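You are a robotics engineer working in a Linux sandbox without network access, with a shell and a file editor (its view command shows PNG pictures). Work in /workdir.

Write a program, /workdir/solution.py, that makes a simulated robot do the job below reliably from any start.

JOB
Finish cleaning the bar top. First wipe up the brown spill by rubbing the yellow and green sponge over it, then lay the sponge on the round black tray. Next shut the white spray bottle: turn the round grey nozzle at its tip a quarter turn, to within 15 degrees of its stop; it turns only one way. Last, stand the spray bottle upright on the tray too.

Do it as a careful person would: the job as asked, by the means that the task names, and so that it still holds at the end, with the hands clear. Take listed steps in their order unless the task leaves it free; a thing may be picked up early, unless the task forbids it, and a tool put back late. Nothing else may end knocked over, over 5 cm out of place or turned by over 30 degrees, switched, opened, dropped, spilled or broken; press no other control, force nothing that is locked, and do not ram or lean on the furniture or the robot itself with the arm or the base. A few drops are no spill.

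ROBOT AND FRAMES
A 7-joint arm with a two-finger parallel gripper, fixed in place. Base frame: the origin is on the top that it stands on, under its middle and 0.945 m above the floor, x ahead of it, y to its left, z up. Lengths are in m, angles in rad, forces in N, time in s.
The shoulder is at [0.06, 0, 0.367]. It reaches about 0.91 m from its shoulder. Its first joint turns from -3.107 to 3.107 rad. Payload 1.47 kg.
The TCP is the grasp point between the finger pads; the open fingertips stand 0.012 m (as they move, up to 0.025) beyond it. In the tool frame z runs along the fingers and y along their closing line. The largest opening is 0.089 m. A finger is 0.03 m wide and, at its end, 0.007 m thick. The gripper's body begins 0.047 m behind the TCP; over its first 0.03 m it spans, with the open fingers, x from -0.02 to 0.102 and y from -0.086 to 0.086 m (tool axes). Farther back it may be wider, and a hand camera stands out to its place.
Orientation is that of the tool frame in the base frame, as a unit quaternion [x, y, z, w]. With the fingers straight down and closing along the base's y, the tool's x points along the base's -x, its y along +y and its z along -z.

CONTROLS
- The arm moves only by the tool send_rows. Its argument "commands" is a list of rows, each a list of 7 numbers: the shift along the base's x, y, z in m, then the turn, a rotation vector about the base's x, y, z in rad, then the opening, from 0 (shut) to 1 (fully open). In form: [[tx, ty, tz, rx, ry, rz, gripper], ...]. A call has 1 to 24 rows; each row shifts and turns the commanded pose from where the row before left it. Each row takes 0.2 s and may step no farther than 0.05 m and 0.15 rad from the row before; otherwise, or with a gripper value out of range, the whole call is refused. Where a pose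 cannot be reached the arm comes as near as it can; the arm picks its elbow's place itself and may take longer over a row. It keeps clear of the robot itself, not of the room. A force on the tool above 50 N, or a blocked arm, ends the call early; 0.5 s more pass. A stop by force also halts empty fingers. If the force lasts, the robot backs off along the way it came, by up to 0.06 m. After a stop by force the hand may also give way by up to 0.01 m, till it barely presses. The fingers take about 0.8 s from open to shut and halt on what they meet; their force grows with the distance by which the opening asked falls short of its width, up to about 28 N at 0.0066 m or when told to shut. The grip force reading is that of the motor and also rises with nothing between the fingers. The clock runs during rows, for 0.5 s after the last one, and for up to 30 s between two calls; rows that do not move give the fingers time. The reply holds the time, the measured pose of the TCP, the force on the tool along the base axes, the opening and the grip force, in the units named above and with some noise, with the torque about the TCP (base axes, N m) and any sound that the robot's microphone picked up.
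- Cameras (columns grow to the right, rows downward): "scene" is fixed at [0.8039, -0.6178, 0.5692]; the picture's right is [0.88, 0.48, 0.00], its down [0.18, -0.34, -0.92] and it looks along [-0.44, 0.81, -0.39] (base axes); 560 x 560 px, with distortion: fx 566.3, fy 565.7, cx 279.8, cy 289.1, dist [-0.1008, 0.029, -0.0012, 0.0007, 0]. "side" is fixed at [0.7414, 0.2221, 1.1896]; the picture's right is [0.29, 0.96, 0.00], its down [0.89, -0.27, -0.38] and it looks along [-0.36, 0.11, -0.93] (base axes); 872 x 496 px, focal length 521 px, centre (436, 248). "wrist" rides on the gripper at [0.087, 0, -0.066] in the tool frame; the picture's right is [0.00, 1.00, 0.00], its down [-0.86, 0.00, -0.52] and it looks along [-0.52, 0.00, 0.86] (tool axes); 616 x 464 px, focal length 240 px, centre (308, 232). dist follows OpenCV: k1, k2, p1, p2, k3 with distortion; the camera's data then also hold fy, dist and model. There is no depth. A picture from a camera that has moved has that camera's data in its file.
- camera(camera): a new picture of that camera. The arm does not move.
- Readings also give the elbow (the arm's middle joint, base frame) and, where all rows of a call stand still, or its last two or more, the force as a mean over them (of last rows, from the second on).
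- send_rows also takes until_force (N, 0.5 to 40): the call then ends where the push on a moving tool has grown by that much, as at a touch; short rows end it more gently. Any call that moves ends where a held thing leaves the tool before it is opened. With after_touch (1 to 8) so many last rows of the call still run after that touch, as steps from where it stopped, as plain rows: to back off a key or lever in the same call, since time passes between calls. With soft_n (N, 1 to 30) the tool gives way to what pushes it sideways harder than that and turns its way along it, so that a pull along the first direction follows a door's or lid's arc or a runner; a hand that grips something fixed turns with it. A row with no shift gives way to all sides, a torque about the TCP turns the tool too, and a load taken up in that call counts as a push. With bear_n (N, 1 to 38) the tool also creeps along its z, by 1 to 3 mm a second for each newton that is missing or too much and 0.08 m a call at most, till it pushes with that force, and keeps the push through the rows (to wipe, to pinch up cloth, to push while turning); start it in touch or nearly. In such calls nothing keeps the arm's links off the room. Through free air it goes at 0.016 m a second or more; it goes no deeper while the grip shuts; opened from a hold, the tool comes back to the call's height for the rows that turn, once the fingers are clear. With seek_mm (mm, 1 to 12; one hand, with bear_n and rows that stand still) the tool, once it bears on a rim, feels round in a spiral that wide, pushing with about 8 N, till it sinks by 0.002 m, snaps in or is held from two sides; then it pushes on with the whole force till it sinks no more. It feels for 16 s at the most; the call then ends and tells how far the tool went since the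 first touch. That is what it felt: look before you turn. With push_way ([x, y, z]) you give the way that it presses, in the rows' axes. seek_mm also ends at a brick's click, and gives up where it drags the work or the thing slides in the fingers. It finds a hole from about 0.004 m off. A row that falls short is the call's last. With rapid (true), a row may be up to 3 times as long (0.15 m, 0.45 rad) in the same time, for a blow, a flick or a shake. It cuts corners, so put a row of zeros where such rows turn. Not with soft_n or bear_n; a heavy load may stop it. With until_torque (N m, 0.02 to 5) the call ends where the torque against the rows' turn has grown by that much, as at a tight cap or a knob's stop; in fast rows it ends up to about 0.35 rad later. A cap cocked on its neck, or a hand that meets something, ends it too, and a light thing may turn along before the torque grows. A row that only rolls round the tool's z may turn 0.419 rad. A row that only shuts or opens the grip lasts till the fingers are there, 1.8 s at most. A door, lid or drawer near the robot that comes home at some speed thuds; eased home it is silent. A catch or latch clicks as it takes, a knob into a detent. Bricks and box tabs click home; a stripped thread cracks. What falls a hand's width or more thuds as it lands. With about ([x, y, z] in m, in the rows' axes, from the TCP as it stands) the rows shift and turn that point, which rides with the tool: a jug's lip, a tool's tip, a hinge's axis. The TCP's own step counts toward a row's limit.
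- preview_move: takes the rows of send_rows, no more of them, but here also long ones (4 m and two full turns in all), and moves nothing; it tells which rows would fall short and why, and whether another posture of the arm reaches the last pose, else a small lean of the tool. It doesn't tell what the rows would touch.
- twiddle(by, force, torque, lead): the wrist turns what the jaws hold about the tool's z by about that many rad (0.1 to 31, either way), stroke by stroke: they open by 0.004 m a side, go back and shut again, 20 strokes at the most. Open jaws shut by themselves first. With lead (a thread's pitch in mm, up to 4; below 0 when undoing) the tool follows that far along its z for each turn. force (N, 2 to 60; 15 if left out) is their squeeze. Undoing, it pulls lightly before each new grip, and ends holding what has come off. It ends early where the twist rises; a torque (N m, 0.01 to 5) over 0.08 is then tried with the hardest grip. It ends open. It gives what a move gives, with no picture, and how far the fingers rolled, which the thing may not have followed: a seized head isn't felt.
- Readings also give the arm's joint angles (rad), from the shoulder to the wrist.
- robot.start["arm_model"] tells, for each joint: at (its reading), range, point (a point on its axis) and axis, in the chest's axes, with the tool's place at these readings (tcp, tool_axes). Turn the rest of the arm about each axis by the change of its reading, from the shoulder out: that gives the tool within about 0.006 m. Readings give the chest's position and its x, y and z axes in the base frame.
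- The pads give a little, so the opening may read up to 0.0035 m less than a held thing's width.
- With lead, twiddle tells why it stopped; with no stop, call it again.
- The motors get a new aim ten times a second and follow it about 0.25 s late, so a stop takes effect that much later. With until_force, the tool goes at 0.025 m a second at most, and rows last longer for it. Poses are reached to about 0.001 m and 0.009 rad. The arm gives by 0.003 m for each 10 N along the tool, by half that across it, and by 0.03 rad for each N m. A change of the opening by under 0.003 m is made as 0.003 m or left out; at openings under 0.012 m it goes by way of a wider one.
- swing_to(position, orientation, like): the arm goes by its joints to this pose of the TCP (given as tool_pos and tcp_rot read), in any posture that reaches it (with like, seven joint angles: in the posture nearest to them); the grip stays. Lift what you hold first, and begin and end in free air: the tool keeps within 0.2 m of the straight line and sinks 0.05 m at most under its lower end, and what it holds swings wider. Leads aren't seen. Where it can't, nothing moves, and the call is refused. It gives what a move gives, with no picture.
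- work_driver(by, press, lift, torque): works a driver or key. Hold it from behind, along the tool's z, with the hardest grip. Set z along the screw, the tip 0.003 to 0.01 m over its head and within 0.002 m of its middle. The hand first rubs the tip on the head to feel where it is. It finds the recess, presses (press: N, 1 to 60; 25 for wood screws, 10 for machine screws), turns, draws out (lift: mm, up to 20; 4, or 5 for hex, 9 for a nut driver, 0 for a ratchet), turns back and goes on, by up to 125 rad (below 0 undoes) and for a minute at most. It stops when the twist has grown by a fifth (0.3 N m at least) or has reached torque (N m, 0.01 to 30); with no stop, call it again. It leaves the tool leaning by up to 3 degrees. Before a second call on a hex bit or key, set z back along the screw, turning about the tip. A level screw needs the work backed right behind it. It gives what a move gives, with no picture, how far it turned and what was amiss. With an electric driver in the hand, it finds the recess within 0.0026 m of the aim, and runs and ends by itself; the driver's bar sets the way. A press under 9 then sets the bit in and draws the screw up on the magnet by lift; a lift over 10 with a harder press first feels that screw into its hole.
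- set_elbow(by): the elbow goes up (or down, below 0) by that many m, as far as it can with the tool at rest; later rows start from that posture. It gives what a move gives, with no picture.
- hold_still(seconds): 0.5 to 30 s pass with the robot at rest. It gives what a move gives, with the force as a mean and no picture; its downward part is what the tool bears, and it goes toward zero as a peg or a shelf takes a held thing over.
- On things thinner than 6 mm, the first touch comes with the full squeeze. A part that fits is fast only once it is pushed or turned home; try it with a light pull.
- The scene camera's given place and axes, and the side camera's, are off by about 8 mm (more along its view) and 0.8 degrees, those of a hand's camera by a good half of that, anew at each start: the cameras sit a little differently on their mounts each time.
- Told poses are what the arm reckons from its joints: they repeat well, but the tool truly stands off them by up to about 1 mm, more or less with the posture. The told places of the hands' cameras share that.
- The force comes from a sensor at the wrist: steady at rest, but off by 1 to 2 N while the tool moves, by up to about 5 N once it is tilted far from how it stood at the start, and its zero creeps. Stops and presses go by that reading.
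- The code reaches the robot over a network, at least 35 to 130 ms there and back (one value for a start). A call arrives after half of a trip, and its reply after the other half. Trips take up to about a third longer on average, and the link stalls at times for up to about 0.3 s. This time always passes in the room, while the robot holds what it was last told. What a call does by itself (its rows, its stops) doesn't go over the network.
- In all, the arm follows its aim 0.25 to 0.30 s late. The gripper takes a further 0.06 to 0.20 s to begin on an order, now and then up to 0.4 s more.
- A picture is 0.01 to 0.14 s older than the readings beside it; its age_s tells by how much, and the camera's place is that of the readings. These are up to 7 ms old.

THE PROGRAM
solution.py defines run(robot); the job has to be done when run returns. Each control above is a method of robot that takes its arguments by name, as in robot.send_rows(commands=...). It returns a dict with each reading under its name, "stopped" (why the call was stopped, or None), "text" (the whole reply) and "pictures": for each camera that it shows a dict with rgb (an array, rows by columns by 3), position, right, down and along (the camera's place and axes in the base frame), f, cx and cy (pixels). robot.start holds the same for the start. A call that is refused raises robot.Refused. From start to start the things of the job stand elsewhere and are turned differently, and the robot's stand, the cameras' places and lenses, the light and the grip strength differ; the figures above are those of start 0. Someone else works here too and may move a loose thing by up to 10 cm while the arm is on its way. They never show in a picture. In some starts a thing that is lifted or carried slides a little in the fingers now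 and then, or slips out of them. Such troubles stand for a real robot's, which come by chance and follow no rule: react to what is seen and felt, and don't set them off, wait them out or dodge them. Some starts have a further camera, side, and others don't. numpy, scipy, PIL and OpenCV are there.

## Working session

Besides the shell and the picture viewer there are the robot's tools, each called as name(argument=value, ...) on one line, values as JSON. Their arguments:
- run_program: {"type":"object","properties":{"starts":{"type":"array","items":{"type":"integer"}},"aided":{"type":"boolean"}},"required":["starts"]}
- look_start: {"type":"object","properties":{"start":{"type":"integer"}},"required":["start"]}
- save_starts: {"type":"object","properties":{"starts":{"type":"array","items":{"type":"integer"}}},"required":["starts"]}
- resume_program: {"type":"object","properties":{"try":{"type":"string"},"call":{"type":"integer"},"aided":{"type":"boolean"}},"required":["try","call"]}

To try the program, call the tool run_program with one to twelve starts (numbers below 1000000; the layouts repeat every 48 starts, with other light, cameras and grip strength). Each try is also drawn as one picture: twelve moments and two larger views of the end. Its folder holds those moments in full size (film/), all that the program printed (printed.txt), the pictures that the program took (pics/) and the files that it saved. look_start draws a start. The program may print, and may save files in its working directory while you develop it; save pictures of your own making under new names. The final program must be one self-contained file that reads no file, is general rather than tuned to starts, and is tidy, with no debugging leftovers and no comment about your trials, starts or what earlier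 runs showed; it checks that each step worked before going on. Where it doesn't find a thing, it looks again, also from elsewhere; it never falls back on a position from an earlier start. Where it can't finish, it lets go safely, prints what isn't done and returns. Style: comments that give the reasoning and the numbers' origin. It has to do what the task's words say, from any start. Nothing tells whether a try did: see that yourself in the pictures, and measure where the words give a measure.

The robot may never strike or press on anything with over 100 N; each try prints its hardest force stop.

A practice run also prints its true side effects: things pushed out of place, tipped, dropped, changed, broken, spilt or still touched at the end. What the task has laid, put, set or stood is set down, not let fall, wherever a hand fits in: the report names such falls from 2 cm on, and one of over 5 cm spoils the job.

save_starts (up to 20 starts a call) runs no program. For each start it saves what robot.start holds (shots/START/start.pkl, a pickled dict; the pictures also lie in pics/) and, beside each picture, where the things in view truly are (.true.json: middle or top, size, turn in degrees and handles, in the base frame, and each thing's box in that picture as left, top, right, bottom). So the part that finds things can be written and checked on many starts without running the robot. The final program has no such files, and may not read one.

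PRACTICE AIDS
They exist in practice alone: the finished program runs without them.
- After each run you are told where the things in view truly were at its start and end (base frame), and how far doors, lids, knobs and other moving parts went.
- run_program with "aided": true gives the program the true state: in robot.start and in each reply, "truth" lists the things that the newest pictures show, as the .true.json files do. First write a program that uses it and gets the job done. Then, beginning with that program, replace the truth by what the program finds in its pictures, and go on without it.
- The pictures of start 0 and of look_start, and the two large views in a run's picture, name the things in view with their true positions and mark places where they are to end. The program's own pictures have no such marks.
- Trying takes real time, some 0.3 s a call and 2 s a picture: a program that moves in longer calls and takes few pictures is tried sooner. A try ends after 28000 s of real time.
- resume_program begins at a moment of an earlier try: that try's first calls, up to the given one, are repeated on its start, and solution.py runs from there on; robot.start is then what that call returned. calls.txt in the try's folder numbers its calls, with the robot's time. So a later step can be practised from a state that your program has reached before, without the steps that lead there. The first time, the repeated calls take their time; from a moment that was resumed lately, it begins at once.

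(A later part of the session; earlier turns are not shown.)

```bash
cd /workdir/dev; cat p00_head.py p10_arm.py p20_room.py
```

```text
"""Wipe up the spill, lay the sponge on the tray, shut the spray bottle's nozzle
and stand the bottle on the tray.

Everything is found with the hand camera, which is first calibrated on its own
pictures. All else on the bar is mapped as an obstacle, and each grip is chosen
together with the arm's whole path that follows from it.
"""
from contextlib import suppress
from functools import cached_property, partial
from itertools import combinations, cycle, product
from typing import NamedTuple

import cv2
import numpy as np
from scipy import ndimage, optimize
from scipy.spatial import ConvexHull
from scipy.spatial.transform import Rotation

# ---------------------------------------------------------------- geometry

EX, EY, EZ = np.eye(3)
LEVEL = EX + EY                  # a factor that drops the height


def unit(v):
    v = np.asarray(v, float)
    return v / np.linalg.norm(v, axis=-1, keepdims=True)


def heading(angle):
    """Level unit vector at this angle from the base's x."""
    angle = np.asarray(angle, float)
    return np.stack([np.cos(angle), np.sin(angle), 0 * angle], -1)


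def turn(axis, angle):
    """Rotation matrices about one axis, for one angle or an array of them."""
    x, y, z = unit(axis)
    k = np.array([[0, -z, y], [z, 0, -x], [-y, x, 0]])
    angle = np.asarray(angle, float)[..., None, None]
    return np.eye(3) + np.sin(angle) * k + (1 - np.cos(angle)) * (k @ k)


def tool_frame(along, closing):
    """Tool orientation from the fingers' direction and their closing line."""
    z = unit(along)
    y = unit(closing - z * (z @ closing))
    return np.column_stack([np.cross(y, z), y, z])


def apply(rot, v):
    return (rot @ np.asarray(v)[..., None])[..., 0]


def transposed(rot):
    return np.swapaxes(rot, -1, -2)


def wrap(angle, period=2 * np.pi):
    return (angle + period / 2) % period - period / 2


# ---------------------------------------------------------------- the arm

# robot.start["arm_model"] turned back to all readings zero: the arm then points
# straight up and its joints turn about z, y, z, y, z, y, z.
UPPER_ARM = np.array([0.0525, 0, 0.293])     # shoulder to elbow
FOREARM = np.array([-0.0775, 0, 0.3425])     # elbow to wrist
WRIST_TO_TCP = np.array([-0.076, 0, 0.2467])
TOOL_AT_ZERO = np.diag([-1.0, -1.0, 1.0])
STRETCHED, FOLDED = 0.40, 3.0                # joint 4: elbow straight; wrist against the column

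# Balls (x, y, z, radius) round each link's outline as the fixed cameras see it,
# from the shoulder (links 2, 3), the elbow (4) or the wrist (5, 6).
LINK_BALLS = {
    2: [(0, .075, 0, .058), (0, .075, .06, .056), (0, .075, .115, .056), (0, 0, .115, .052)],
    3: [(0, 0, .17, .052), (0, 0, .225, .052), (.02, .015, .27, .056), (.0525, .025, .293, .056)],
    4: [(0, -.075, 0, .056), (0, -.025, 0, .054), (-.04, -.075, .042, .054),
        (-.0775, -.07, .085, .052), (-.0775, -.015, .09, .054), (-.0775, 0, .14, .05)],
    5: [(0, 0, -.16, .05), (0, -.025, -.115, .048), (0, -.05, -.075, .046),
        (0, -.058, -.04, .044), (0, -.052, 0, .048)],
    6: [(0, .02, 0, .052), (-.04, .012, 0, .052), (-.076, 0, 0, .05), (-.076, 0, .045, .047),
        (-.076, 0, .09, .044)],
}
# The gripper's body and its camera, in the tool frame.
BODY_BALLS = [(0, .018, -.115, .04), (0, -.018, -.115, .04), (0, .025, -.078, .03),
              (0, -.025, -.078, .03), (.05, 0, -.105, .022),
              (.087, .008, -.076, .024), (.087, -.008, -.076, .024)]
MAX_GAP = 0.089
FINGER_WIDTH = 0.03


def fingertip(gap):
    """How far the tips stand beyond the TCP: each finger rides on a 0.055 m
    link, which gives the stated 0.012 m when open and 0.025 m near shut."""
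    return np.sqrt(0.055 ** 2 - (0.0355 - (MAX_GAP - gap) / 2) ** 2) - 0.030


def hand_balls(gap):
    """Balls round the hand, in the tool frame, at this opening."""
    tip = fingertip(gap)
    balls = list(BODY_BALLS)
    for side in (-1, 1):
        balls += [(x, side * (gap / 2 + .004), tip - back, .007)
                  for x in (-.009, .009) for back in (.006, .02, .034)]
        balls += [(0, side * (gap / 2 + .014), tip - .048, .018),
                  (0, side * (gap / 2 + .024), tip - .066, .02),
                  (0, side * (gap / 4 + .04), -.08, .02)]
    return np.array(balls)


class Arm:
    """Kinematics, for whole arrays of postures at once."""

    def __init__(self, start):
        self.shoulder = np.array(start["chest position"]) + start["arm_model"]["point"][1]
        self.low, self.high = np.array(start["arm_model"]["range"]).T
        self.low[3], self.high[3] = STRETCHED, FOLDED

    def links(self, q):
        """Each link's orientation, a point on each joint's axis, and the TCP."""
        rots = [turn(EZ, q[..., 0])]
        for i in range(1, 7):
            rots.append(rots[-1] @ turn(EY if i % 2 else EZ, q[..., i]))
        shoulder = self.shoulder + 0 * q[..., :3]
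        elbow = shoulder + rots[2] @ UPPER_ARM
        wrist = elbow + rots[3] @ FOREARM
        tcp = wrist + rots[5] @ WRIST_TO_TCP
        return rots, [shoulder, shoulder, shoulder, elbow, wrist, wrist, tcp]

    def pose(self, q):
        rots, points = self.links(np.asarray(q, float))
        return points[6], rots[6] @ TOOL_AT_ZERO

    def balls(self, q, hand):
        """Centres and radii of all balls: the links' first, then those of `hand`."""
        rots, points = self.links(q)
        parts = [(rots[k - 1], points[k - 1], np.array(b)) for k, b in LINK_BALLS.items()]
        parts.append((rots[6] @ TOOL_AT_ZERO, points[6], hand))
        centres = [p[..., None, :] + b[:, :3] @ transposed(r) for r, p, b in parts]
        return np.concatenate(centres, -2), np.concatenate([b[:, 3] for _, _, b in parts])

    def slack(self, q):
        """Angle left to the nearest joint limit. An elbow under the line from
        shoulder to wrist counts as near a limit, since the robot would lift it."""
        _, points = self.links(q)
        upper, line = points[3] - self.shoulder, unit(points[4] - self.shoulder)
        rise = upper[..., 2] - line[..., 2] * (upper * line).sum(-1)
        return np.minimum(np.minimum(q - self.low, self.high - q).min(-1), 0.15 + 8 * rise)

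    def waypoints(self, start, goal):
        """Postures along a linear joint move, so close together that swing_to keeps to
        it either way. That takes another posture, and a wide way to it, wherever the tool,
        or a joint that is lower than the tool, would sink by more than about 0.05 m."""
        weights = np.array([1, 1, 1, 1, 0.7, 0.7, 0.4])   # wrist joints sweep less
        count = int((abs(goal - start) * weights).max() / 0.7) + 1
        rots, points = self.links(np.linspace(start, goal, 9))
        tcp = points[6][:, 2]
        joints = np.array([points[3][:, 2], points[4][:, 2], tcp - 0.15 * rots[6][:, 2, 2]])
        lower_end = min(tcp[0], tcp[-1])
        sinking = np.ptp(joints, axis=1) * (joints.min(1) < lower_end)
        if count == 1 and max(*sinking, lower_end - tcp.min()) < 0.035:
            return [goal]
        way = np.linspace(start, goal, max(count, 2) + 1)
        return [q for a, b in zip(way, way[1:]) for q in self.waypoints(a, b)]

    def postures(self, pos, rot, count=48):
        """Postures for each of the poses, and the index of the pose of each.
        Joint 7 is sampled. It fixes the wrist, whose distance fixes joint 4;
        the elbow then swings round till axes 5 and 6 are square."""
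        pos, rot = np.reshape(pos, (-1, 3)), np.reshape(rot, (-1, 3, 3))
        index = np.repeat(np.arange(len(pos)), count)
        q7 = np.tile(np.linspace(self.low[6], self.high[6], count + 2)[1:-1], len(pos))
        r6 = rot[index] @ TOOL_AT_ZERO @ turn(EZ, -q7)
        reach = pos[index] - r6 @ WRIST_TO_TCP - self.shoulder
        a, b = np.linalg.norm(UPPER_ARM), np.linalg.norm(FOREARM)
        cosine = ((reach ** 2).sum(1) - a * a - b * b) / (2 * a * b)
        index, q7, r6, reach, cosine = (v[abs(cosine) < 1] for v in (index, q7, r6, reach, cosine))
        q4 = STRETCHED + np.arccos(cosine)
        bend = turn(EY, q4)
        own = unit(UPPER_ARM + bend @ FOREARM)
        own_up = np.cross(own, EY)
        line, axis5, axis6 = unit(reach), bend[:, :, 2], r6[:, :, 1]
        lean = (axis6 * line).sum(1)
        across = unit(axis6 - lean[:, None] * line)
        swing = -(axis5 * own).sum(1) * lean / ((axis5 * own_up).sum(1) * np.sqrt(1 - lean ** 2))
        found = []
        for side in (-1, 1):
            rest = side * np.sqrt(np.maximum(0, 1 - swing ** 2))
            up = swing[:, None] * across + rest[:, None] * np.cross(line, across)
            r3 = (np.stack([line, np.cross(up, line), up], -1)
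                  @ np.stack([own, EY + 0 * own, own_up], -2))
            m = transposed(r3 @ bend) @ r6
            q5, q6 = np.arctan2(-m[:, 0, 1], m[:, 1, 1]), np.arctan2(-m[:, 2, 0], m[:, 2, 2])
            for s in (-1, 1):
                found.append(np.column_stack([
                    np.arctan2(s * r3[:, 1, 2], s * r3[:, 0, 2]),
                    s * np.arccos(np.clip(r3[:, 2, 2], -1, 1)),
                    np.arctan2(s * r3[:, 2, 1], -s * r3[:, 2, 0]), q4, q5, q6, q7]))
        q, index = np.concatenate(found), np.tile(index, 4)
        good = np.tile(abs(swing) < 1, 4) & (self.slack(q) > 0)
        return q[good], index[good]

    def step(self, q, pos, rot, rounds=3):
        """Go on to a nearby pose with the least joint motion, as rows do.
        Gives the new postures and how far each falls short."""
        for last in [False] * rounds + [True]:
            rots, points = self.links(q)
            m = rot @ transposed(rots[6] @ TOOL_AT_ZERO)
            spin = np.stack([m[..., 2, 1] - m[..., 1, 2], m[..., 0, 2] - m[..., 2, 0],
                             m[..., 1, 0] - m[..., 0, 1]], -1) / 2
            miss = np.concatenate([pos - points[6], 0.3 * spin], -1)
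            if last:
                return q, np.linalg.norm(miss, axis=-1)
            axes = np.stack([r[..., 1 if i % 2 else 2] for i, r in enumerate(rots)], -2)
            levers = points[6][..., None, :] - np.stack(points, -2)
            jac = np.concatenate([np.cross(axes, levers), 0.3 * axes], -1)
            gram = transposed(jac) @ jac + 2e-5 * np.eye(6)
            q = q + np.clip((jac @ np.linalg.solve(gram, miss[..., None]))[..., 0], -0.4, 0.4)
# ---------------------------------------------------------------- the things

# Sizes of the job's things, measured from rectified close views.
SPONGE = np.array([0.09, 0.06, 0.032])
SCOURER = 0.007                  # thickness of its green layer
# How it is turned from lying flat, green side up, in each way that it can rest.
SPONGE_RESTS = {"flat": np.eye(3), "flipped": turn(EX, np.pi), "side": turn(EX, np.pi / 2),
                "end": turn(EY, np.pi / 2) @ turn(EX, np.pi / 2)}
TRAY_RADIUS, TRAY_RIM, TRAY_FLOOR = 0.175, 0.024, 0.004
TRAY_FLAT = 0.15                 # radius of the level part
# The bottle's frame: origin on the bar under the neck, x from nozzle to tail.
NOZZLE_Z, NOZZLE_RADIUS = 0.2585, 0.012
NOZZLE_TIP, NOZZLE_ROOT = -0.0565, -0.0425
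NECK_Z, NECK_WIDTH, COLLAR_Z = 0.193, 0.031, 0.218
BOTTLE_WEIGHT, BOTTLE_SWING = 8.1, 0.12     # N; from the grip down to its centre of mass
BOTTLE_BOXES = np.array([        # body, shoulder, neck, head, trigger and tail
    [(-.054, -.029, 0), (.054, .029, .115)], [(-.036, -.024, 0), (.036, .024, .15)],
    [(-.02, -.018, 0), (.02, .018, .228)], [(-.058, -.012, .236), (.04, .012, .271)],
    [(-.047, -.007, .2), (.04, .007, .24)]])
BOTTLE_BALLS = np.array([(x, 0, z, .031) for x in (-.024, .024) for z in (.031, .07, .11)]
                        + [(-.038, 0, .25, .022), (.02, 0, .25, .022)])
# The robot's own stand: the plate it is bolted to, and the camera pole on it.
PLATE = np.array([(-0.135, -0.135, 0.0), (0.15, 0.22, 0.102)])
POLE, POLE_RADIUS, COLUMN_RADIUS = np.array([-0.1, 0.17]), 0.04, 0.06
TALLEST = 0.36                   # nothing on the bar is taller than a spirit bottle


class Thing(NamedTuple):
    """Something that rests on the bar or the tray."""
    place: np.ndarray            # middle of its underside
    yaw: float = 0.0
    rest: str = "flat"           # for the sponge: which face it lies on

    def to_base(self, points):
        return self.place + np.asarray(points) @ turn(EZ, self.yaw).T

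    def to_own(self, points):
        return (points - self.place) @ turn(EZ, self.yaw)


def sponge_size(rest):
    return abs(SPONGE_RESTS[rest]) @ SPONGE


def level_distance(a, b):
    return np.linalg.norm((np.asarray(a) - b)[..., :2], axis=-1)


def box_distance(points, low, high):
    out = np.maximum(low - points, points - high)
    return np.linalg.norm(np.maximum(out, 0), axis=-1) + np.minimum(out.max(-1), 0)


# ---------------------------------------------------------------- planning

N_LINK = sum(len(balls) for balls in LINK_BALLS.values())
N_UPPER = len(LINK_BALLS[2]) + len(LINK_BALLS[3])
N_BODY = N_LINK + len(BODY_BALLS)
# The hand's place is known to a millimetre or two, the elbow's only to about
# 0.02 m, so the hand's clearance counts for that much more.
HAND_BONUS = 0.02
ROOMY = 0.055                    # more clearance than this earns nothing
TIGHT = 0.022                    # less than this rules a plan out
MIN_SLACK = 0.16                 # nearer a limit, rows start to shift the elbow


class Trouble(Exception):
    """A step did not work; it may be tried again after a new look."""


class Stage(NamedTuple):
    """The state of the hand at one pose of a plan."""
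    gap: float
    held: np.ndarray = np.zeros((0, 4))   # balls round a held thing, tool frame
    touch: str = ""                       # "bar" or "bottle": what fingers may touch
    carrying_bottle: bool = False


class Plan(NamedTuple):
    index: int                   # which of the candidate paths
    posture: np.ndarray          # at its first pose
    clearance: float             # less 0.05 m for each time that the arm failed to get there


class Room:
    """What the arm must keep clear of, and plans that do so."""

    GRID_LOW, GRID_STEP = np.array([-0.3, -1.05, 0.0]), 0.01
    GRID_SHAPE = (146, 211, 46)

    def __init__(self, arm):
        self.arm = arm
        self.clutter = None      # grid of distances, once the bar has been surveyed
        self.bottle = self.sponge = self.tray = None
        self.shunned = np.zeros((0, 7))     # postures that the arm could not get into
        self.random = np.random.default_rng(0)

    def clutter_distance(self, points):
        if self.clutter is None:
            return np.hypot(np.maximum(points[..., 2] - TALLEST, 0),
                            np.maximum(0.25 - level_distance(points, self.arm.shoulder), 0))
        cells = np.moveaxis((points - self.GRID_LOW) / self.GRID_STEP, -1, 0)
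        above = np.maximum(cells[2] - self.GRID_SHAPE[2] + 1, 0) * self.GRID_STEP
        return ndimage.map_coordinates(self.clutter, cells, order=1, mode="nearest") + above

    def fixed_distance(self, points):
        """Distance to everything but the bar top, the bottle and the arm."""
        d = np.minimum(self.clutter_distance(points), box_distance(points, *PLATE))
        d = np.minimum(d, np.linalg.norm(points[..., :2] - POLE, axis=-1) - POLE_RADIUS)
        if self.tray is not None:
            off_rim = abs(level_distance(points, self.tray.place) - TRAY_RADIUS + 0.008) - 0.008
            d = np.minimum(d, np.hypot(np.maximum(off_rim, 0),
                                       np.maximum(points[..., 2] - TRAY_RIM, 0)))
        return d

    def bottle_distance(self, points):
        own = self.bottle.to_own(points)
        return np.min([box_distance(own, *box) for box in BOTTLE_BOXES], 0)

    def sponge_distance(self, points):
        size = sponge_size(self.sponge.rest)
        return box_distance(self.sponge.to_own(points), size * [-0.5, -0.5, 0], size * [0.5, 0.5, 1])

    def clearance(self, q, stage):
        """The least clearance of arm, hand and load, for each posture."""
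        centre, radius = self.arm.balls(q, np.vstack([hand_balls(stage.gap), stage.held]))
        d = self.fixed_distance(centre)
        upto = N_BODY if stage.touch == "bar" or stage.carrying_bottle else None
        d[..., :upto] = np.minimum(d[..., :upto], centre[..., :upto, 2])
        if self.bottle is not None and not stage.carrying_bottle:
            upto = N_BODY if stage.touch == "bottle" else None
            d[..., :upto] = np.minimum(d[..., :upto], self.bottle_distance(centre[..., :upto, :]))
        if self.sponge is not None and not stage.touch and not len(stage.held):
            d = np.minimum(d, self.sponge_distance(centre))
        outer = centre[..., N_UPPER:, :]
        column = np.hypot(level_distance(outer, self.arm.shoulder),
                          np.maximum(outer[..., 2] - self.arm.shoulder[2], 0)) - COLUMN_RADIUS
        d[..., N_UPPER:] = np.minimum(d[..., N_UPPER:], column)
        d[..., N_LINK:] += HAND_BONUS
        # The upper arm against the wrist and all beyond it.
        first = N_LINK - len(LINK_BALLS[6])
        apart = np.linalg.norm(centre[..., first:, None, :] - centre[..., None, :N_UPPER, :], axis=-1)
        d[..., first:] = np.minimum(d[..., first:], (apart - radius[:N_UPPER]).min(-1))
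        return (d - radius).min(-1)

    def plan(self, paths, stages, now, costs=0.0, start=None):
        """The best of several tool paths (lists of poses, one per stage) and
        the posture to begin it in, or None. Each is followed from many
        postures, or from `start` alone. Clearance counts most, then room in the
        joints, then nearness to the posture `now`; `costs` are in metres."""
        pos = np.array([[p for p, _ in path] for path in paths])
        rot = np.array([[r for _, r in path] for path in paths])
        costs = costs + np.zeros(len(paths))
        least_slack, least_clear = (MIN_SLACK, TIGHT) if start is None else (MIN_SLACK / 2, TIGHT / 2)
        best, most = None, -np.inf
        for some in np.array_split(np.argsort(costs), len(paths) // 20 + 1):    # to keep the arrays small
            if start is None:
                first, index = self.arm.postures(pos[some, 0], rot[some, 0])
                index = some[index]
            else:
                first, index = np.tile(start, (len(some), 1)), some
            q, slack, clear = first, self.arm.slack(first), np.full(len(first), ROOMY)
            for k, stage in enumerate(stages):
                q, miss = self.arm.step(q, pos[index, k], rot[index, k])
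                slack = np.minimum(slack, np.where(miss < 0.001, self.arm.slack(q), 0))
                clear = np.minimum(clear, self.clearance(q, stage))
                doubt = 0.05 * (abs(first[:, None] - self.shunned).max(-1) < 0.6).sum(1)
                merit = (clear - doubt + 0.04 * np.minimum(slack, 0.45) - costs[index]
                         - 0.003 * np.linalg.norm(first - now, axis=1))
                # Merit can only fall along a path, so what is behind already is dropped.
                kept = (slack > least_slack) & (clear > least_clear) & (merit > most)
                first, index, q, slack, clear, merit = (v[kept] for v in (first, index, q, slack, clear, merit))
                if not len(q):
                    break
            else:
                k = merit.argmax()
                best, most = Plan(index[k], first[k], clear[k] - doubt[kept][k]), merit[k]
        return best

    def route(self, start, goal, stage):
        """Postures between which the joints can move linearly in free air
        (two random trees, grown till they meet, then pulled straight)."""
        ends = np.array([start, goal])
        at_ends = self.clearance(ends, stage) - 0.004
        end_slack = min(0.08, self.arm.slack(ends).min() - 0.01)

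        def last_free(a, b):
            """The share of the way from a to b that is free."""
            share = np.linspace(0, 1, int(abs(a - b).max() / 0.04) + 2)
            q = a + share[:, None] * (b - a)
            # Ask for 0.045 m, and for less only next to an end that has less.
            from_ends = np.linalg.norm(q[:, None] - ends, axis=-1)
            need = np.minimum(0.045, (at_ends + 0.025 * from_ends).min(1))
            bad = (self.clearance(q, stage) < need) | (self.arm.slack(q) < end_slack)
            return share[max(bad.argmax() - 2, 0)] if bad.any() else 1.0

        trees = [[[start]], [[goal]]]            # each node is its way from the root
        way = [start, goal] if last_free(start, goal) == 1 else None
        for k in range(1500):
            if way:
                break
            aim = (start + self.random.random() * (goal - start)
                   + self.random.normal(size=7) * min(0.3 + k / 60, 1.5))
            aim = np.clip(aim, self.arm.low + 0.1, self.arm.high - 0.1)
            reached = []
            for tree in (trees[k % 2], trees[1 - k % 2]):
                node = min(tree, key=lambda n: np.abs(n[-1] - aim).sum())
                share = last_free(node[-1], aim)
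                if share == 0:
                    break
                aim = node[-1] + share * (aim - node[-1])
                tree.append(node + [aim])
                reached.append(tree[-1])
            if len(reached) == 2 and share == 1:
                way = reached[k % 2] + reached[1 - k % 2][-2::-1]
        if not way:
            raise Trouble("no free way for the arm")
        for _ in range(60):
            if len(way) == 2:
                break
            i, j = sorted(self.random.choice(len(way) - 1, 2, replace=False))
            a, b = (way[n] + self.random.choice([0, 0.5, 1]) * (way[n + 1] - way[n]) for n in (i, j))
            if last_free(a, b) == 1:
                way = way[:i + 1] + [a, b] + way[j + 1:]
                way = [q for n, q in enumerate(way) if n == 0 or abs(q - way[n - 1]).max() > 1e-9]
        kept = [0]
        while kept[-1] < len(way) - 1:
            kept.append(next(j for j in range(len(way) - 1, kept[-1], -1)
                             if j == kept[-1] + 1 or last_free(way[kept[-1]], way[j]) == 1))
        return [way[j] for j in kept[1:]]
```

```bash
cd /workdir/dev; cat p40_hand.py; sed -n 1,330p p50_job.py
```

```text
# ---------------------------------------------------------------- moving

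def between(a, b, share):
    """The pose that far along the straight way from pose a to pose b."""
    spin = Rotation.from_matrix(b[1] @ a[1].T).as_rotvec()
    return a[0] + share * (b[0] - a[0]), Rotation.from_rotvec(share * spin).as_matrix() @ a[1]


def pose_change(a, b):
    return b[0] - a[0], Rotation.from_matrix(b[1] @ a[1].T).as_rotvec()


def shifted(pose, by):
    return pose[0] + by, pose[1]


def backed_off(pose, distance):
    return shifted(pose, -distance * pose[1][:, 2])


class Hand:
    """The robot's controls, in terms of poses, postures and openings."""

    ROW_TIME = 0.2

    def __init__(self, robot, arm, room):
        self.robot, self.arm, self.room = robot, arm, room
        self.reading = robot.start
        self.opening = MAX_GAP
        self.mount = Mount()
        self.trail = []          # postures that the last travel went through

    @property
    def pose(self):
        return (np.array(self.reading["tool_pos"]),
                Rotation.from_quat(self.reading["tcp_rot"]).as_matrix())

    @property
    def posture(self):
        return np.array(self.reading["joint angles"])

    @property
    def gap(self):
        return self.reading["finger_gap"]

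    @property
    def squeeze(self):
        return self.reading["gripper_force"]

    @property
    def force(self):
        return np.array(self.reading["ft_force"])

    @property
    def torque(self):
        """In the tool's frame, in which the sensor's error stays the same."""
        return self.reading["wrist_torque"] @ self.pose[1]

    def call(self, control, **arguments):
        try:
            self.reading = getattr(self.robot, control)(**arguments)
        except self.robot.Refused as refusal:
            raise Trouble(f"{control} was refused: {refusal}") from refusal
        return self.reading["stopped"]

    def send(self, steps, **options):
        """Run rows of shift and turn; gives the reason if they ended early."""
        rows = [[*map(float, step), self.opening / MAX_GAP] for step in steps]
        for first in range(0, len(rows), 24):
            stopped = self.call("send_rows", commands=rows[first:first + 24], **options)
            if stopped:
                return stopped
        return None

    def follow(self, poses, speed=0.1, spin=0.45, origin=None, **options):
        """Go straight from pose to pose, at these speeds (m/s, rad/s). With
        `origin` the steps are taken as if the tool began there."""
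        steps = []
        for a, b in zip([origin or self.pose] + list(poses), poses):
            shift, twist = pose_change(a, b)
            seconds = max(np.linalg.norm(shift) / speed, np.linalg.norm(twist) / spin)
            count = int(seconds / self.ROW_TIME) + 1
            steps += [np.concatenate([shift, twist]) / count] * count
        return self.send(steps, **options)

    def move(self, poses, **options):
        """Like follow, where nothing should end the move early."""
        stopped = self.follow(poses, **options)
        if stopped:
            raise Trouble(f"a move ended early: {stopped}")

    def grip(self, opening):
        if opening != self.opening or abs(self.gap - opening) > 0.004:
            self.opening = opening
            self.send(np.zeros((2, 6)))

    def load(self):
        """The downward force on the tool, as a mean at rest."""
        self.rest(1.0)
        return -self.force[2]

    def rest(self, seconds=0.5):
        self.call("hold_still", seconds=seconds)

    def travel(self, goal, stage=None):
        """Bring the arm into a posture through free air. Short swings keep
        the robot on the planned line; if it strays, the way is planned anew."""
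        stage, self.trail = stage or Stage(self.gap), []
        try:
            for _ in range(4):
                if (abs(self.posture - goal).max() < 0.01
                        or all(self.swing(corner) for corner in self.room.route(self.posture, goal, stage))):
                    return
            raise Trouble("the arm does not take the planned posture")
        except Trouble:
            self.room.shunned = np.vstack([self.room.shunned, goal])
            raise

    def retrace(self):
        """Go back the way of the last travel, which is known to be free."""
        while self.trail:
            self.swing_to(self.trail.pop())

    def swing_to(self, posture):
        pos, rot = self.arm.pose(posture)
        return self.call("swing_to", position=pos.tolist(), like=posture.tolist(),
                         orientation=Rotation.from_matrix(rot).as_quat().tolist())

    def swing(self, goal):
        """Move the joints linearly; tells whether the arm kept to that."""
        for q in self.arm.waypoints(self.posture, goal):
            before, force = self.posture, self.force
            # The reading changes by up to 5 N with the tool's tilt; more is a touch.
            if self.swing_to(q) or min(np.linalg.norm([self.force, self.force - force], axis=1)) > 6:
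                self.swing_to(before)
                raise Trouble("the hand has met something on its way")
            self.trail.append(before)
            # Joints in line may share a turn differently, so it is the links' places that count.
            there, here = (self.arm.balls(posture, hand_balls(self.gap))[0] for posture in (q, self.posture))
            if np.linalg.norm(there - here, axis=1)[len(LINK_BALLS[2]):].max() > 0.04:
                return False
        return True

    def picture(self):
        """A view from the hand camera, once the arm has settled."""
        self.rest()
        picture = self.robot.camera(camera="wrist")["pictures"]["wrist"]
        return View(picture, self.mount, self.pose, self.gap,
                    self.arm.balls(self.posture, hand_balls(self.gap)))


# ---------------------------------------------------------------- grips and ways

CAMERA_PLACE = np.array([0.087, 0, -0.066])
# Things are best seen 12 degrees above the picture's middle, clear of the fingers.
SIGHT_LINE = np.array([-0.33, 0, 0.944])
CARRY = TRAY_RIM + 0.018         # loads ride just above the tray's rim
CARRY_POSES = 9
SPONGE_TURNS = np.radians(np.arange(-200, 201, 25))   # by which it may turn on its way
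SPONGE_GRIP = 0.039              # squashes the 0.06 m sponge with about 7 N
SPONGE_BALLS = np.array([(x, y, 0.016, 0.018) for x in (-.03, 0, .03) for y in (-.015, .015)])
PRESS_GAP = 0.025                # both fingertips fit on the sponge
NOZZLE_GAP = 0.042               # 0.009 m to spare on each side
# Where they hold the neck, the fingers' backs are level with the trigger's tip and
# would hook it if opened. So they come and go lower down, by these steps of opening
# and depth, which follow the shoulder as it widens from the 0.031 m neck.
NECK_STEPS = ((0.039, 0.005), (0.046, 0.011), (0.058, 0.014))
NECK_GAP, NECK_DUCK = NECK_STEPS[-1]
MOST_SLIDE = 0.03                # of the bottle in the fingers, till its head is on them
BOTTLE_TURNS = np.radians([0, 40, -40, 80, -80, 120, -120])


class Carry(NamedTuple):
    """A planned move of the bottle."""
    clearance: float
    posture: np.ndarray          # at the path's first pose
    grip: tuple
    path: list                   # of the tool, from beside the neck to above the goal


def camera_poses(target, distances, elevations, azimuths):
    """Tool poses that aim the camera at a point, and the azimuth of each."""
    poses, sides = [], []
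    for distance, elevation, azimuth in product(distances, np.radians(elevations), azimuths):
        out = np.cos(elevation) * heading(azimuth) + np.sin(elevation) * EZ
        level = tool_frame(-out, heading(azimuth + np.pi / 2))
        for roll in np.radians(np.arange(0, 360, 60)):
            rot = level @ turn(EZ, roll) @ tool_frame(SIGHT_LINE, EY).T
            poses.append((target + distance * out - rot @ CAMERA_PLACE, rot))
            sides.append(azimuth)
    return poses, np.array(sides)


def sameness(sides, taken):
    """A cost for looking again from within 70 degrees of a side already taken."""
    return sum(0.04 * np.maximum(0, 1.2 - abs(wrap(sides - side))) for side in taken)


def holding(thing, grip):
    """The tool's pose, for a grip given in the thing's own frame."""
    return thing.to_base(grip[0]), turn(EZ, thing.yaw) @ grip[1]


def carry_places(start, goal, bow=0.0):
    """A level way from above one place to above another, bowed to one side."""
    way = (goal.place - start.place) * LEVEL
    aside = bow * np.cross(EZ, way) / (np.linalg.norm(way) + 0.01)
    return [Thing(start.place * LEVEL + CARRY * EZ + share * way + np.sin(np.pi * share) * aside,
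                  start.yaw + share * (goal.yaw - start.yaw))
            for share in np.linspace(0, 1, CARRY_POSES)]


def lowest_corner(rot, gap):
    """From the TCP to the middle between the fingertips' lowest corners."""
    side = -np.sign(np.round(rot[2, 0], 6)) * FINGER_WIDTH / 2
    return rot @ np.array([side, 0, fingertip(gap)])


def sponge_grips():
    """Grips across the sponge's width, leaning up to 30 degrees along it, with their
    costs. The tips stay 0.009 m above its underside: it squashes 0.005 m in wiping."""
    for lean, flip in product(np.radians([0, 15, -15, 30, -30]), (1, -1)):
        rot = tool_frame(np.sin(lean) * EX - np.cos(lean) * EZ, flip * EY)
        pads = -(fingertip(SPONGE_GRIP) - 0.011) * rot[:, 2]
        height = 0.009 - lowest_corner(rot, SPONGE_GRIP)[2]
        yield (pads * LEVEL + height * EZ, rot), 0.012 * abs(lean)


def wipe_track(spill, yaw):
    """Zigzag of sponge places over the spill's points. It moves broadside on,
    in lanes a third of its length apart, and its middle reaches the spill's ends."""
    frame = Thing(spill.mean(0), yaw)
    own = frame.to_own(spill)
    low, high = own.min(0), own.max(0)
    middle = (low + high) / 2
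    half = max((high[0] - low[0]) / 2 - 0.024, 0.004)
    stroke = max((high[1] - low[1]) / 2, 0.025)
    lanes = np.linspace(-half, half, int(np.ceil(2 * half / 0.032)) + 1)
    return [Thing(frame.to_base(middle + [lane, end * (-1) ** k * stroke, 0]), yaw)
            for k, lane in enumerate(lanes) for end in (-1, 1)]


def nozzle_grip(slant, roll, flip):
    """Pads on the nozzle's sides, in the bottle's frame. Slant 0 comes from the
    front, 90 degrees square to the axis; the whole is rolled about the axis. The
    fingers' leading corner stays 0.003 m short of the head."""
    along = np.cos(slant) * EX - np.sin(slant) * EZ
    across = np.sin(slant) * EX + np.cos(slant) * EZ
    past_axis = 0.009 * np.cos(2 * slant) if slant else FINGER_WIDTH / 2
    corner = np.array([NOZZLE_ROOT - 0.003, 0, past_axis])
    tcp = corner - FINGER_WIDTH / 2 * across - fingertip(2 * NOZZLE_RADIUS) * along
    return NOZZLE_Z * EZ + turn(EX, roll) @ tcp, turn(EX, roll) @ tool_frame(along, flip * EY)


def neck_grips():
    """Nearly level grips on the neck, with their costs. Should the bottle slide, it
    stays between the fingers up to its head. The more they dip, the more askew it
    hangs; and beyond 75 degrees from the tail, one of them comes near the trigger."""
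    for side, dip in product(np.radians(np.arange(-120, 121, 15)), np.radians([0, 6, 12, 20])):
        along = -np.cos(dip) * heading(side) - np.sin(dip) * EZ
        rot = tool_frame(along, heading(side + np.pi / 2))
        by_trigger = max(0, abs(side) - np.radians(75))
        if by_trigger * dip < 0.2:
            yield (NECK_Z * EZ - 0.011 * along, rot), 0.15 * dip ** 2 + 0.025 * by_trigger ** 2


# ---------------------------------------------------------------- the job

# A picture with nothing usable in it can leave the arithmetic with empty arrays.
SETBACKS = (Trouble, ValueError, IndexError, cv2.error)


class Job:
    """Each step begins with a free hand, or with the sponge in it, and raises
    Trouble where its own checks fail."""

    TRIES = 5

    def __init__(self, robot):
        self.arm = Arm(robot.start)
        self.room = Room(self.arm)
        self.hand = Hand(robot, self.arm, self.room)
        self.offsets = cycle((0, 0.25, -0.25, 0.12, -0.12))   # no two sweeps alike
        self.views = []          # the pictures that the map is made from
        self.spill = None        # points all over it, as first seen
        self.wet = None          # those still to be wiped
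        self.holds, self.grip = "", None     # what is held, and how, in its own frame
        self.unloaded = 0.0      # the load that the hand reads without the bottle
        self.untwisted = None    # the twist that it reads with the bottle hanging straight
        self.nozzle = 90         # degrees that it has still to turn
        self.least_match = 0.5   # of a picture that shows the bottle in its place
        self.alarm = None        # the pose and match when one last did not

    def attempt(self, step):
        """Run a step. After trouble: let go, look at things anew, and try again."""
        for again in range(self.TRIES):
            try:
                if again and self.room.clutter is not None:
                    self.map_room()
                step()
                return True
            except SETBACKS as trouble:
                print(f"{step.__name__}: {trouble}")
                with suppress(*SETBACKS):
                    self.let_go()
        return False

    def plan(self, paths, stages, costs=0.0, from_here=False):
        now = self.hand.posture
        return self.room.plan(paths, stages, now, np.array(costs), now if from_here else None)

    # ------------------------------------------------------------ looking

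    def look_from(self, poses, costs):
        """Take a picture from the best of these poses; gives it and the index."""
        plan = self.plan([[pose] for pose in poses], [Stage(self.hand.gap)], costs)
        if plan is None:
            raise Trouble("no place to look from")
        self.hand.travel(plan.posture)
        return self.hand.picture(), plan.index

    def overview(self, place, count=2):
        """Pictures of a place's surroundings from high up, from different sides."""
        azimuths = (np.arange(8) + self.room.random.random()) * np.pi / 4
        poses, sides = camera_poses(place * LEVEL + 0.12 * EZ, (0.4, 0.5), (50, 70), azimuths)
        views, taken = [], []
        for _ in range(count):
            view, index = self.look_from(poses, sameness(sides, taken))
            views.append(view)
            taken.append(sides[index])
        return views

    def sweep(self):
        """Pictures of all that lies within reach, from about 0.65 m up: out along
        an inner arc and back along an outer one. The hand is rolled and leant
        differently for each, which the camera's calibration needs."""
        hand, offset = self.hand, next(self.offsets)
        if self.room.clutter is None and hand.pose[0][2] < 0.52:
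            hand.move([shifted(hand.pose, (0.52 - hand.pose[0][2]) * EZ)], speed=0.15)
        way = 1 if hand.posture[0] > 0 else -1
        inner = [(way * (turned + offset), -0.55, 0, 1.9, -0.3 * roll, 1.7, roll) for turned, roll
                 in zip((1.0, 0.5, 0, -0.5, -1.0), way * np.array([-1.5, 0, 1.5, 0, -1.5]))]
        outer = [(way * (turned + offset), 0.35, 0, 1.05, -0.25 * roll, 1.5, roll) for turned, roll
                 in zip((-0.95, -0.5, 0, 0.5, 0.95), way * np.array([0, -1.0, 0, 1.0, 0]))]
        views = []
        for posture in inner + outer:
            hand.travel(np.array(posture, float))
            views.append(hand.picture())
        return views

    def survey(self):
        """Calibrate the camera, find the four things and map the rest."""
        room = self.room
        self.hand.grip(MAX_GAP)
        self.views.clear()
        self.views = views = self.sweep()
        if not self.hand.mount.calibrate(views):
            raise Trouble("the camera could not be calibrated")
        room.tray = find_tray(views) or room.tray
        room.bottle = find_bottle(views) or room.bottle
        room.sponge = find_sponge(views, room.tray) or room.sponge
        if self.spill is None:
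            self.spill = self.wet = find_spill(views)
        things = dict(tray=room.tray, bottle=room.bottle, sponge=room.sponge, spill=self.spill)
        missing = [name for name, thing in things.items() if thing is None]
        if missing:
            raise Trouble("not found: " + ", ".join(missing))
        self.map_room()

    def map_room(self):
        """Look round the two things that are to be gripped, and map the clutter."""
        room = self.room
        by_bottle = self.overview(room.bottle.place)
        room.bottle = find_bottle(by_bottle, room.bottle) or room.bottle
        by_sponge = self.overview(room.sponge.place)
        room.sponge = find_sponge(by_sponge, room.tray) or room.sponge
        self.views = self.views[:14] + by_bottle + by_sponge      # the first survey's all stay
        room.clutter = map_clutter(self.views, room, self.spill)

    def relocate(self, find, last, name):
        """Look for a thing round its last place, then everywhere."""
        for look in (lambda: self.overview(last.place), lambda: self.overview(last.place, 3), self.sweep):
            thing = find(look())
            if thing is not None:
                return thing
        raise Trouble(f"the {name} is not to be seen")

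    def see_sponge(self, views=None):
        """Update the sponge, by default from where the hand is; tells whether
        that shows it lying as thought, as nearly as a grip needs."""
        room, before = self.room, self.room.sponge
        find = partial(find_sponge, tray=room.tray)
        seen = find(views or [self.hand.picture()])
        if seen is None:
            room.sponge = self.relocate(find, before, "sponge")
            return False
        turned = wrap(seen.yaw - before.yaw, np.pi)
        room.sponge = seen._replace(yaw=before.yaw + turned)
        return (level_distance(seen.place, before.place) < 0.012 and abs(turned) < 0.2
                and sponge_size(seen.rest)[2] == sponge_size(before.rest)[2])

    def see_tray(self):
        """Update the tray, and the sponge on it, from above; gives the pictures."""
        room = self.room
        views = self.overview(room.tray.place)
        room.tray = find_tray(views, room.tray) or self.relocate(find_tray, room.tray, "tray")
        self.see_sponge(views)
        return views

    def on_tray(self, thing):
        """Whether the sponge or the bottle, 0.11 m long at most, is within the rim."""
        return (level_distance(thing.place, self.room.tray.place) < TRAY_RADIUS - 0.065
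                and thing.rest in ("flat", "flipped"))

    # ------------------------------------------------------------ holding and letting go

    def held_thing(self):
        """Where the held thing is now, going by the grip."""
        pos, rot = self.hand.pose
        own = rot @ self.grip[1].T
        yaw = np.arctan2(own[1, 0] - own[0, 1], own[0, 0] + own[1, 1])
        return Thing(pos - turn(EZ, yaw) @ self.grip[0], yaw)

    def resting(self, thing):
        """The thing as it would rest on the bar or the tray below it."""
        inside = level_distance(thing.place, self.room.tray.place) < TRAY_RADIUS
        return thing._replace(place=thing.place * LEVEL + inside * TRAY_FLOOR * EZ)

    def lower(self, touch):
        """Lower the held thing till what is under it bears on it with this force.
        It may have slid in the fingers, so the whole way is felt for."""
        hand, here = self.hand, self.held_thing()
        lowest = shifted(hand.pose, self.resting(here).place - here.place - 0.005 * EZ)
        hanging = hand.load()
        for _ in range(3):
            # The reading is noisy in motion, so a stop is confirmed at rest.
            stopped = hand.follow([lowest], speed=0.012, until_force=touch)
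            if not stopped or hanging - hand.load() > 0.4 * touch:
                return

    def let_go(self):
        """Set down what is held, if anything, and draw the hand back from it."""
        hand, room = self.hand, self.room
        if not self.holds:
            return
        out = (self.held_thing().place - room.tray.place) * LEVEL
        off_rim = np.linalg.norm(out) - TRAY_RADIUS
        held = self.has_sponge() if self.holds == "sponge" else hand.gap > 0.01
        if held and abs(off_rim) < 0.07:
            hand.follow([shifted(hand.pose, (np.copysign(0.07, off_rim) - off_rim) * unit(out))],
                        until_force=5)
        if held:
            # The bottle weighs 8 N: most of that, so that it stands flat.
            self.lower(2.5 if self.holds == "sponge" else 5.5)
        thing, holds, self.holds = self.resting(self.held_thing()), self.holds, ""
        if holds == "sponge":
            room.sponge = thing
            hand.grip(SPONGE[1] + 0.018)
            hand.move([shifted(hand.pose, 0.07 * EZ)])
        else:
            room.bottle = thing
            hand.move([backed_off(self.leave_neck() if held else hand.pose, 0.07)], speed=0.05)

    def leave_neck(self):
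        """Open by steps while sinking between trigger and shoulder, and begin to withdraw;
        gives the pose from which. Barely open, the fingers still steady the bottle."""
        hand, room = self.hand, self.room
        loose = min(hand.gap + 0.006, MAX_GAP)    # wider than the steps if it has slipped askew
        for gap, duck in NECK_STEPS:
            hand.grip(max(gap, loose))
            # If it did not hang straight, its neck moves as it rocks upright.
            seen = fit_bottle([hand.picture()], room.bottle)
            if seen and level_distance(seen.place, room.bottle.place) > 0.005:
                room.bottle = room.bottle._replace(place=seen.place)
            pose = holding(room.bottle, self.grip)
            hand.follow([shifted(pose, -duck * EZ)], speed=0.025, until_force=8)
        for duck in (NECK_DUCK, NECK_DUCK + 0.004):
            hand.follow([shifted(pose, -duck * EZ)], speed=0.025, until_force=8)
            low = hand.pose
            hand.follow([backed_off(low, 0.03)], speed=0.025)
            if hand.load() - self.unloaded < 1.5:
```

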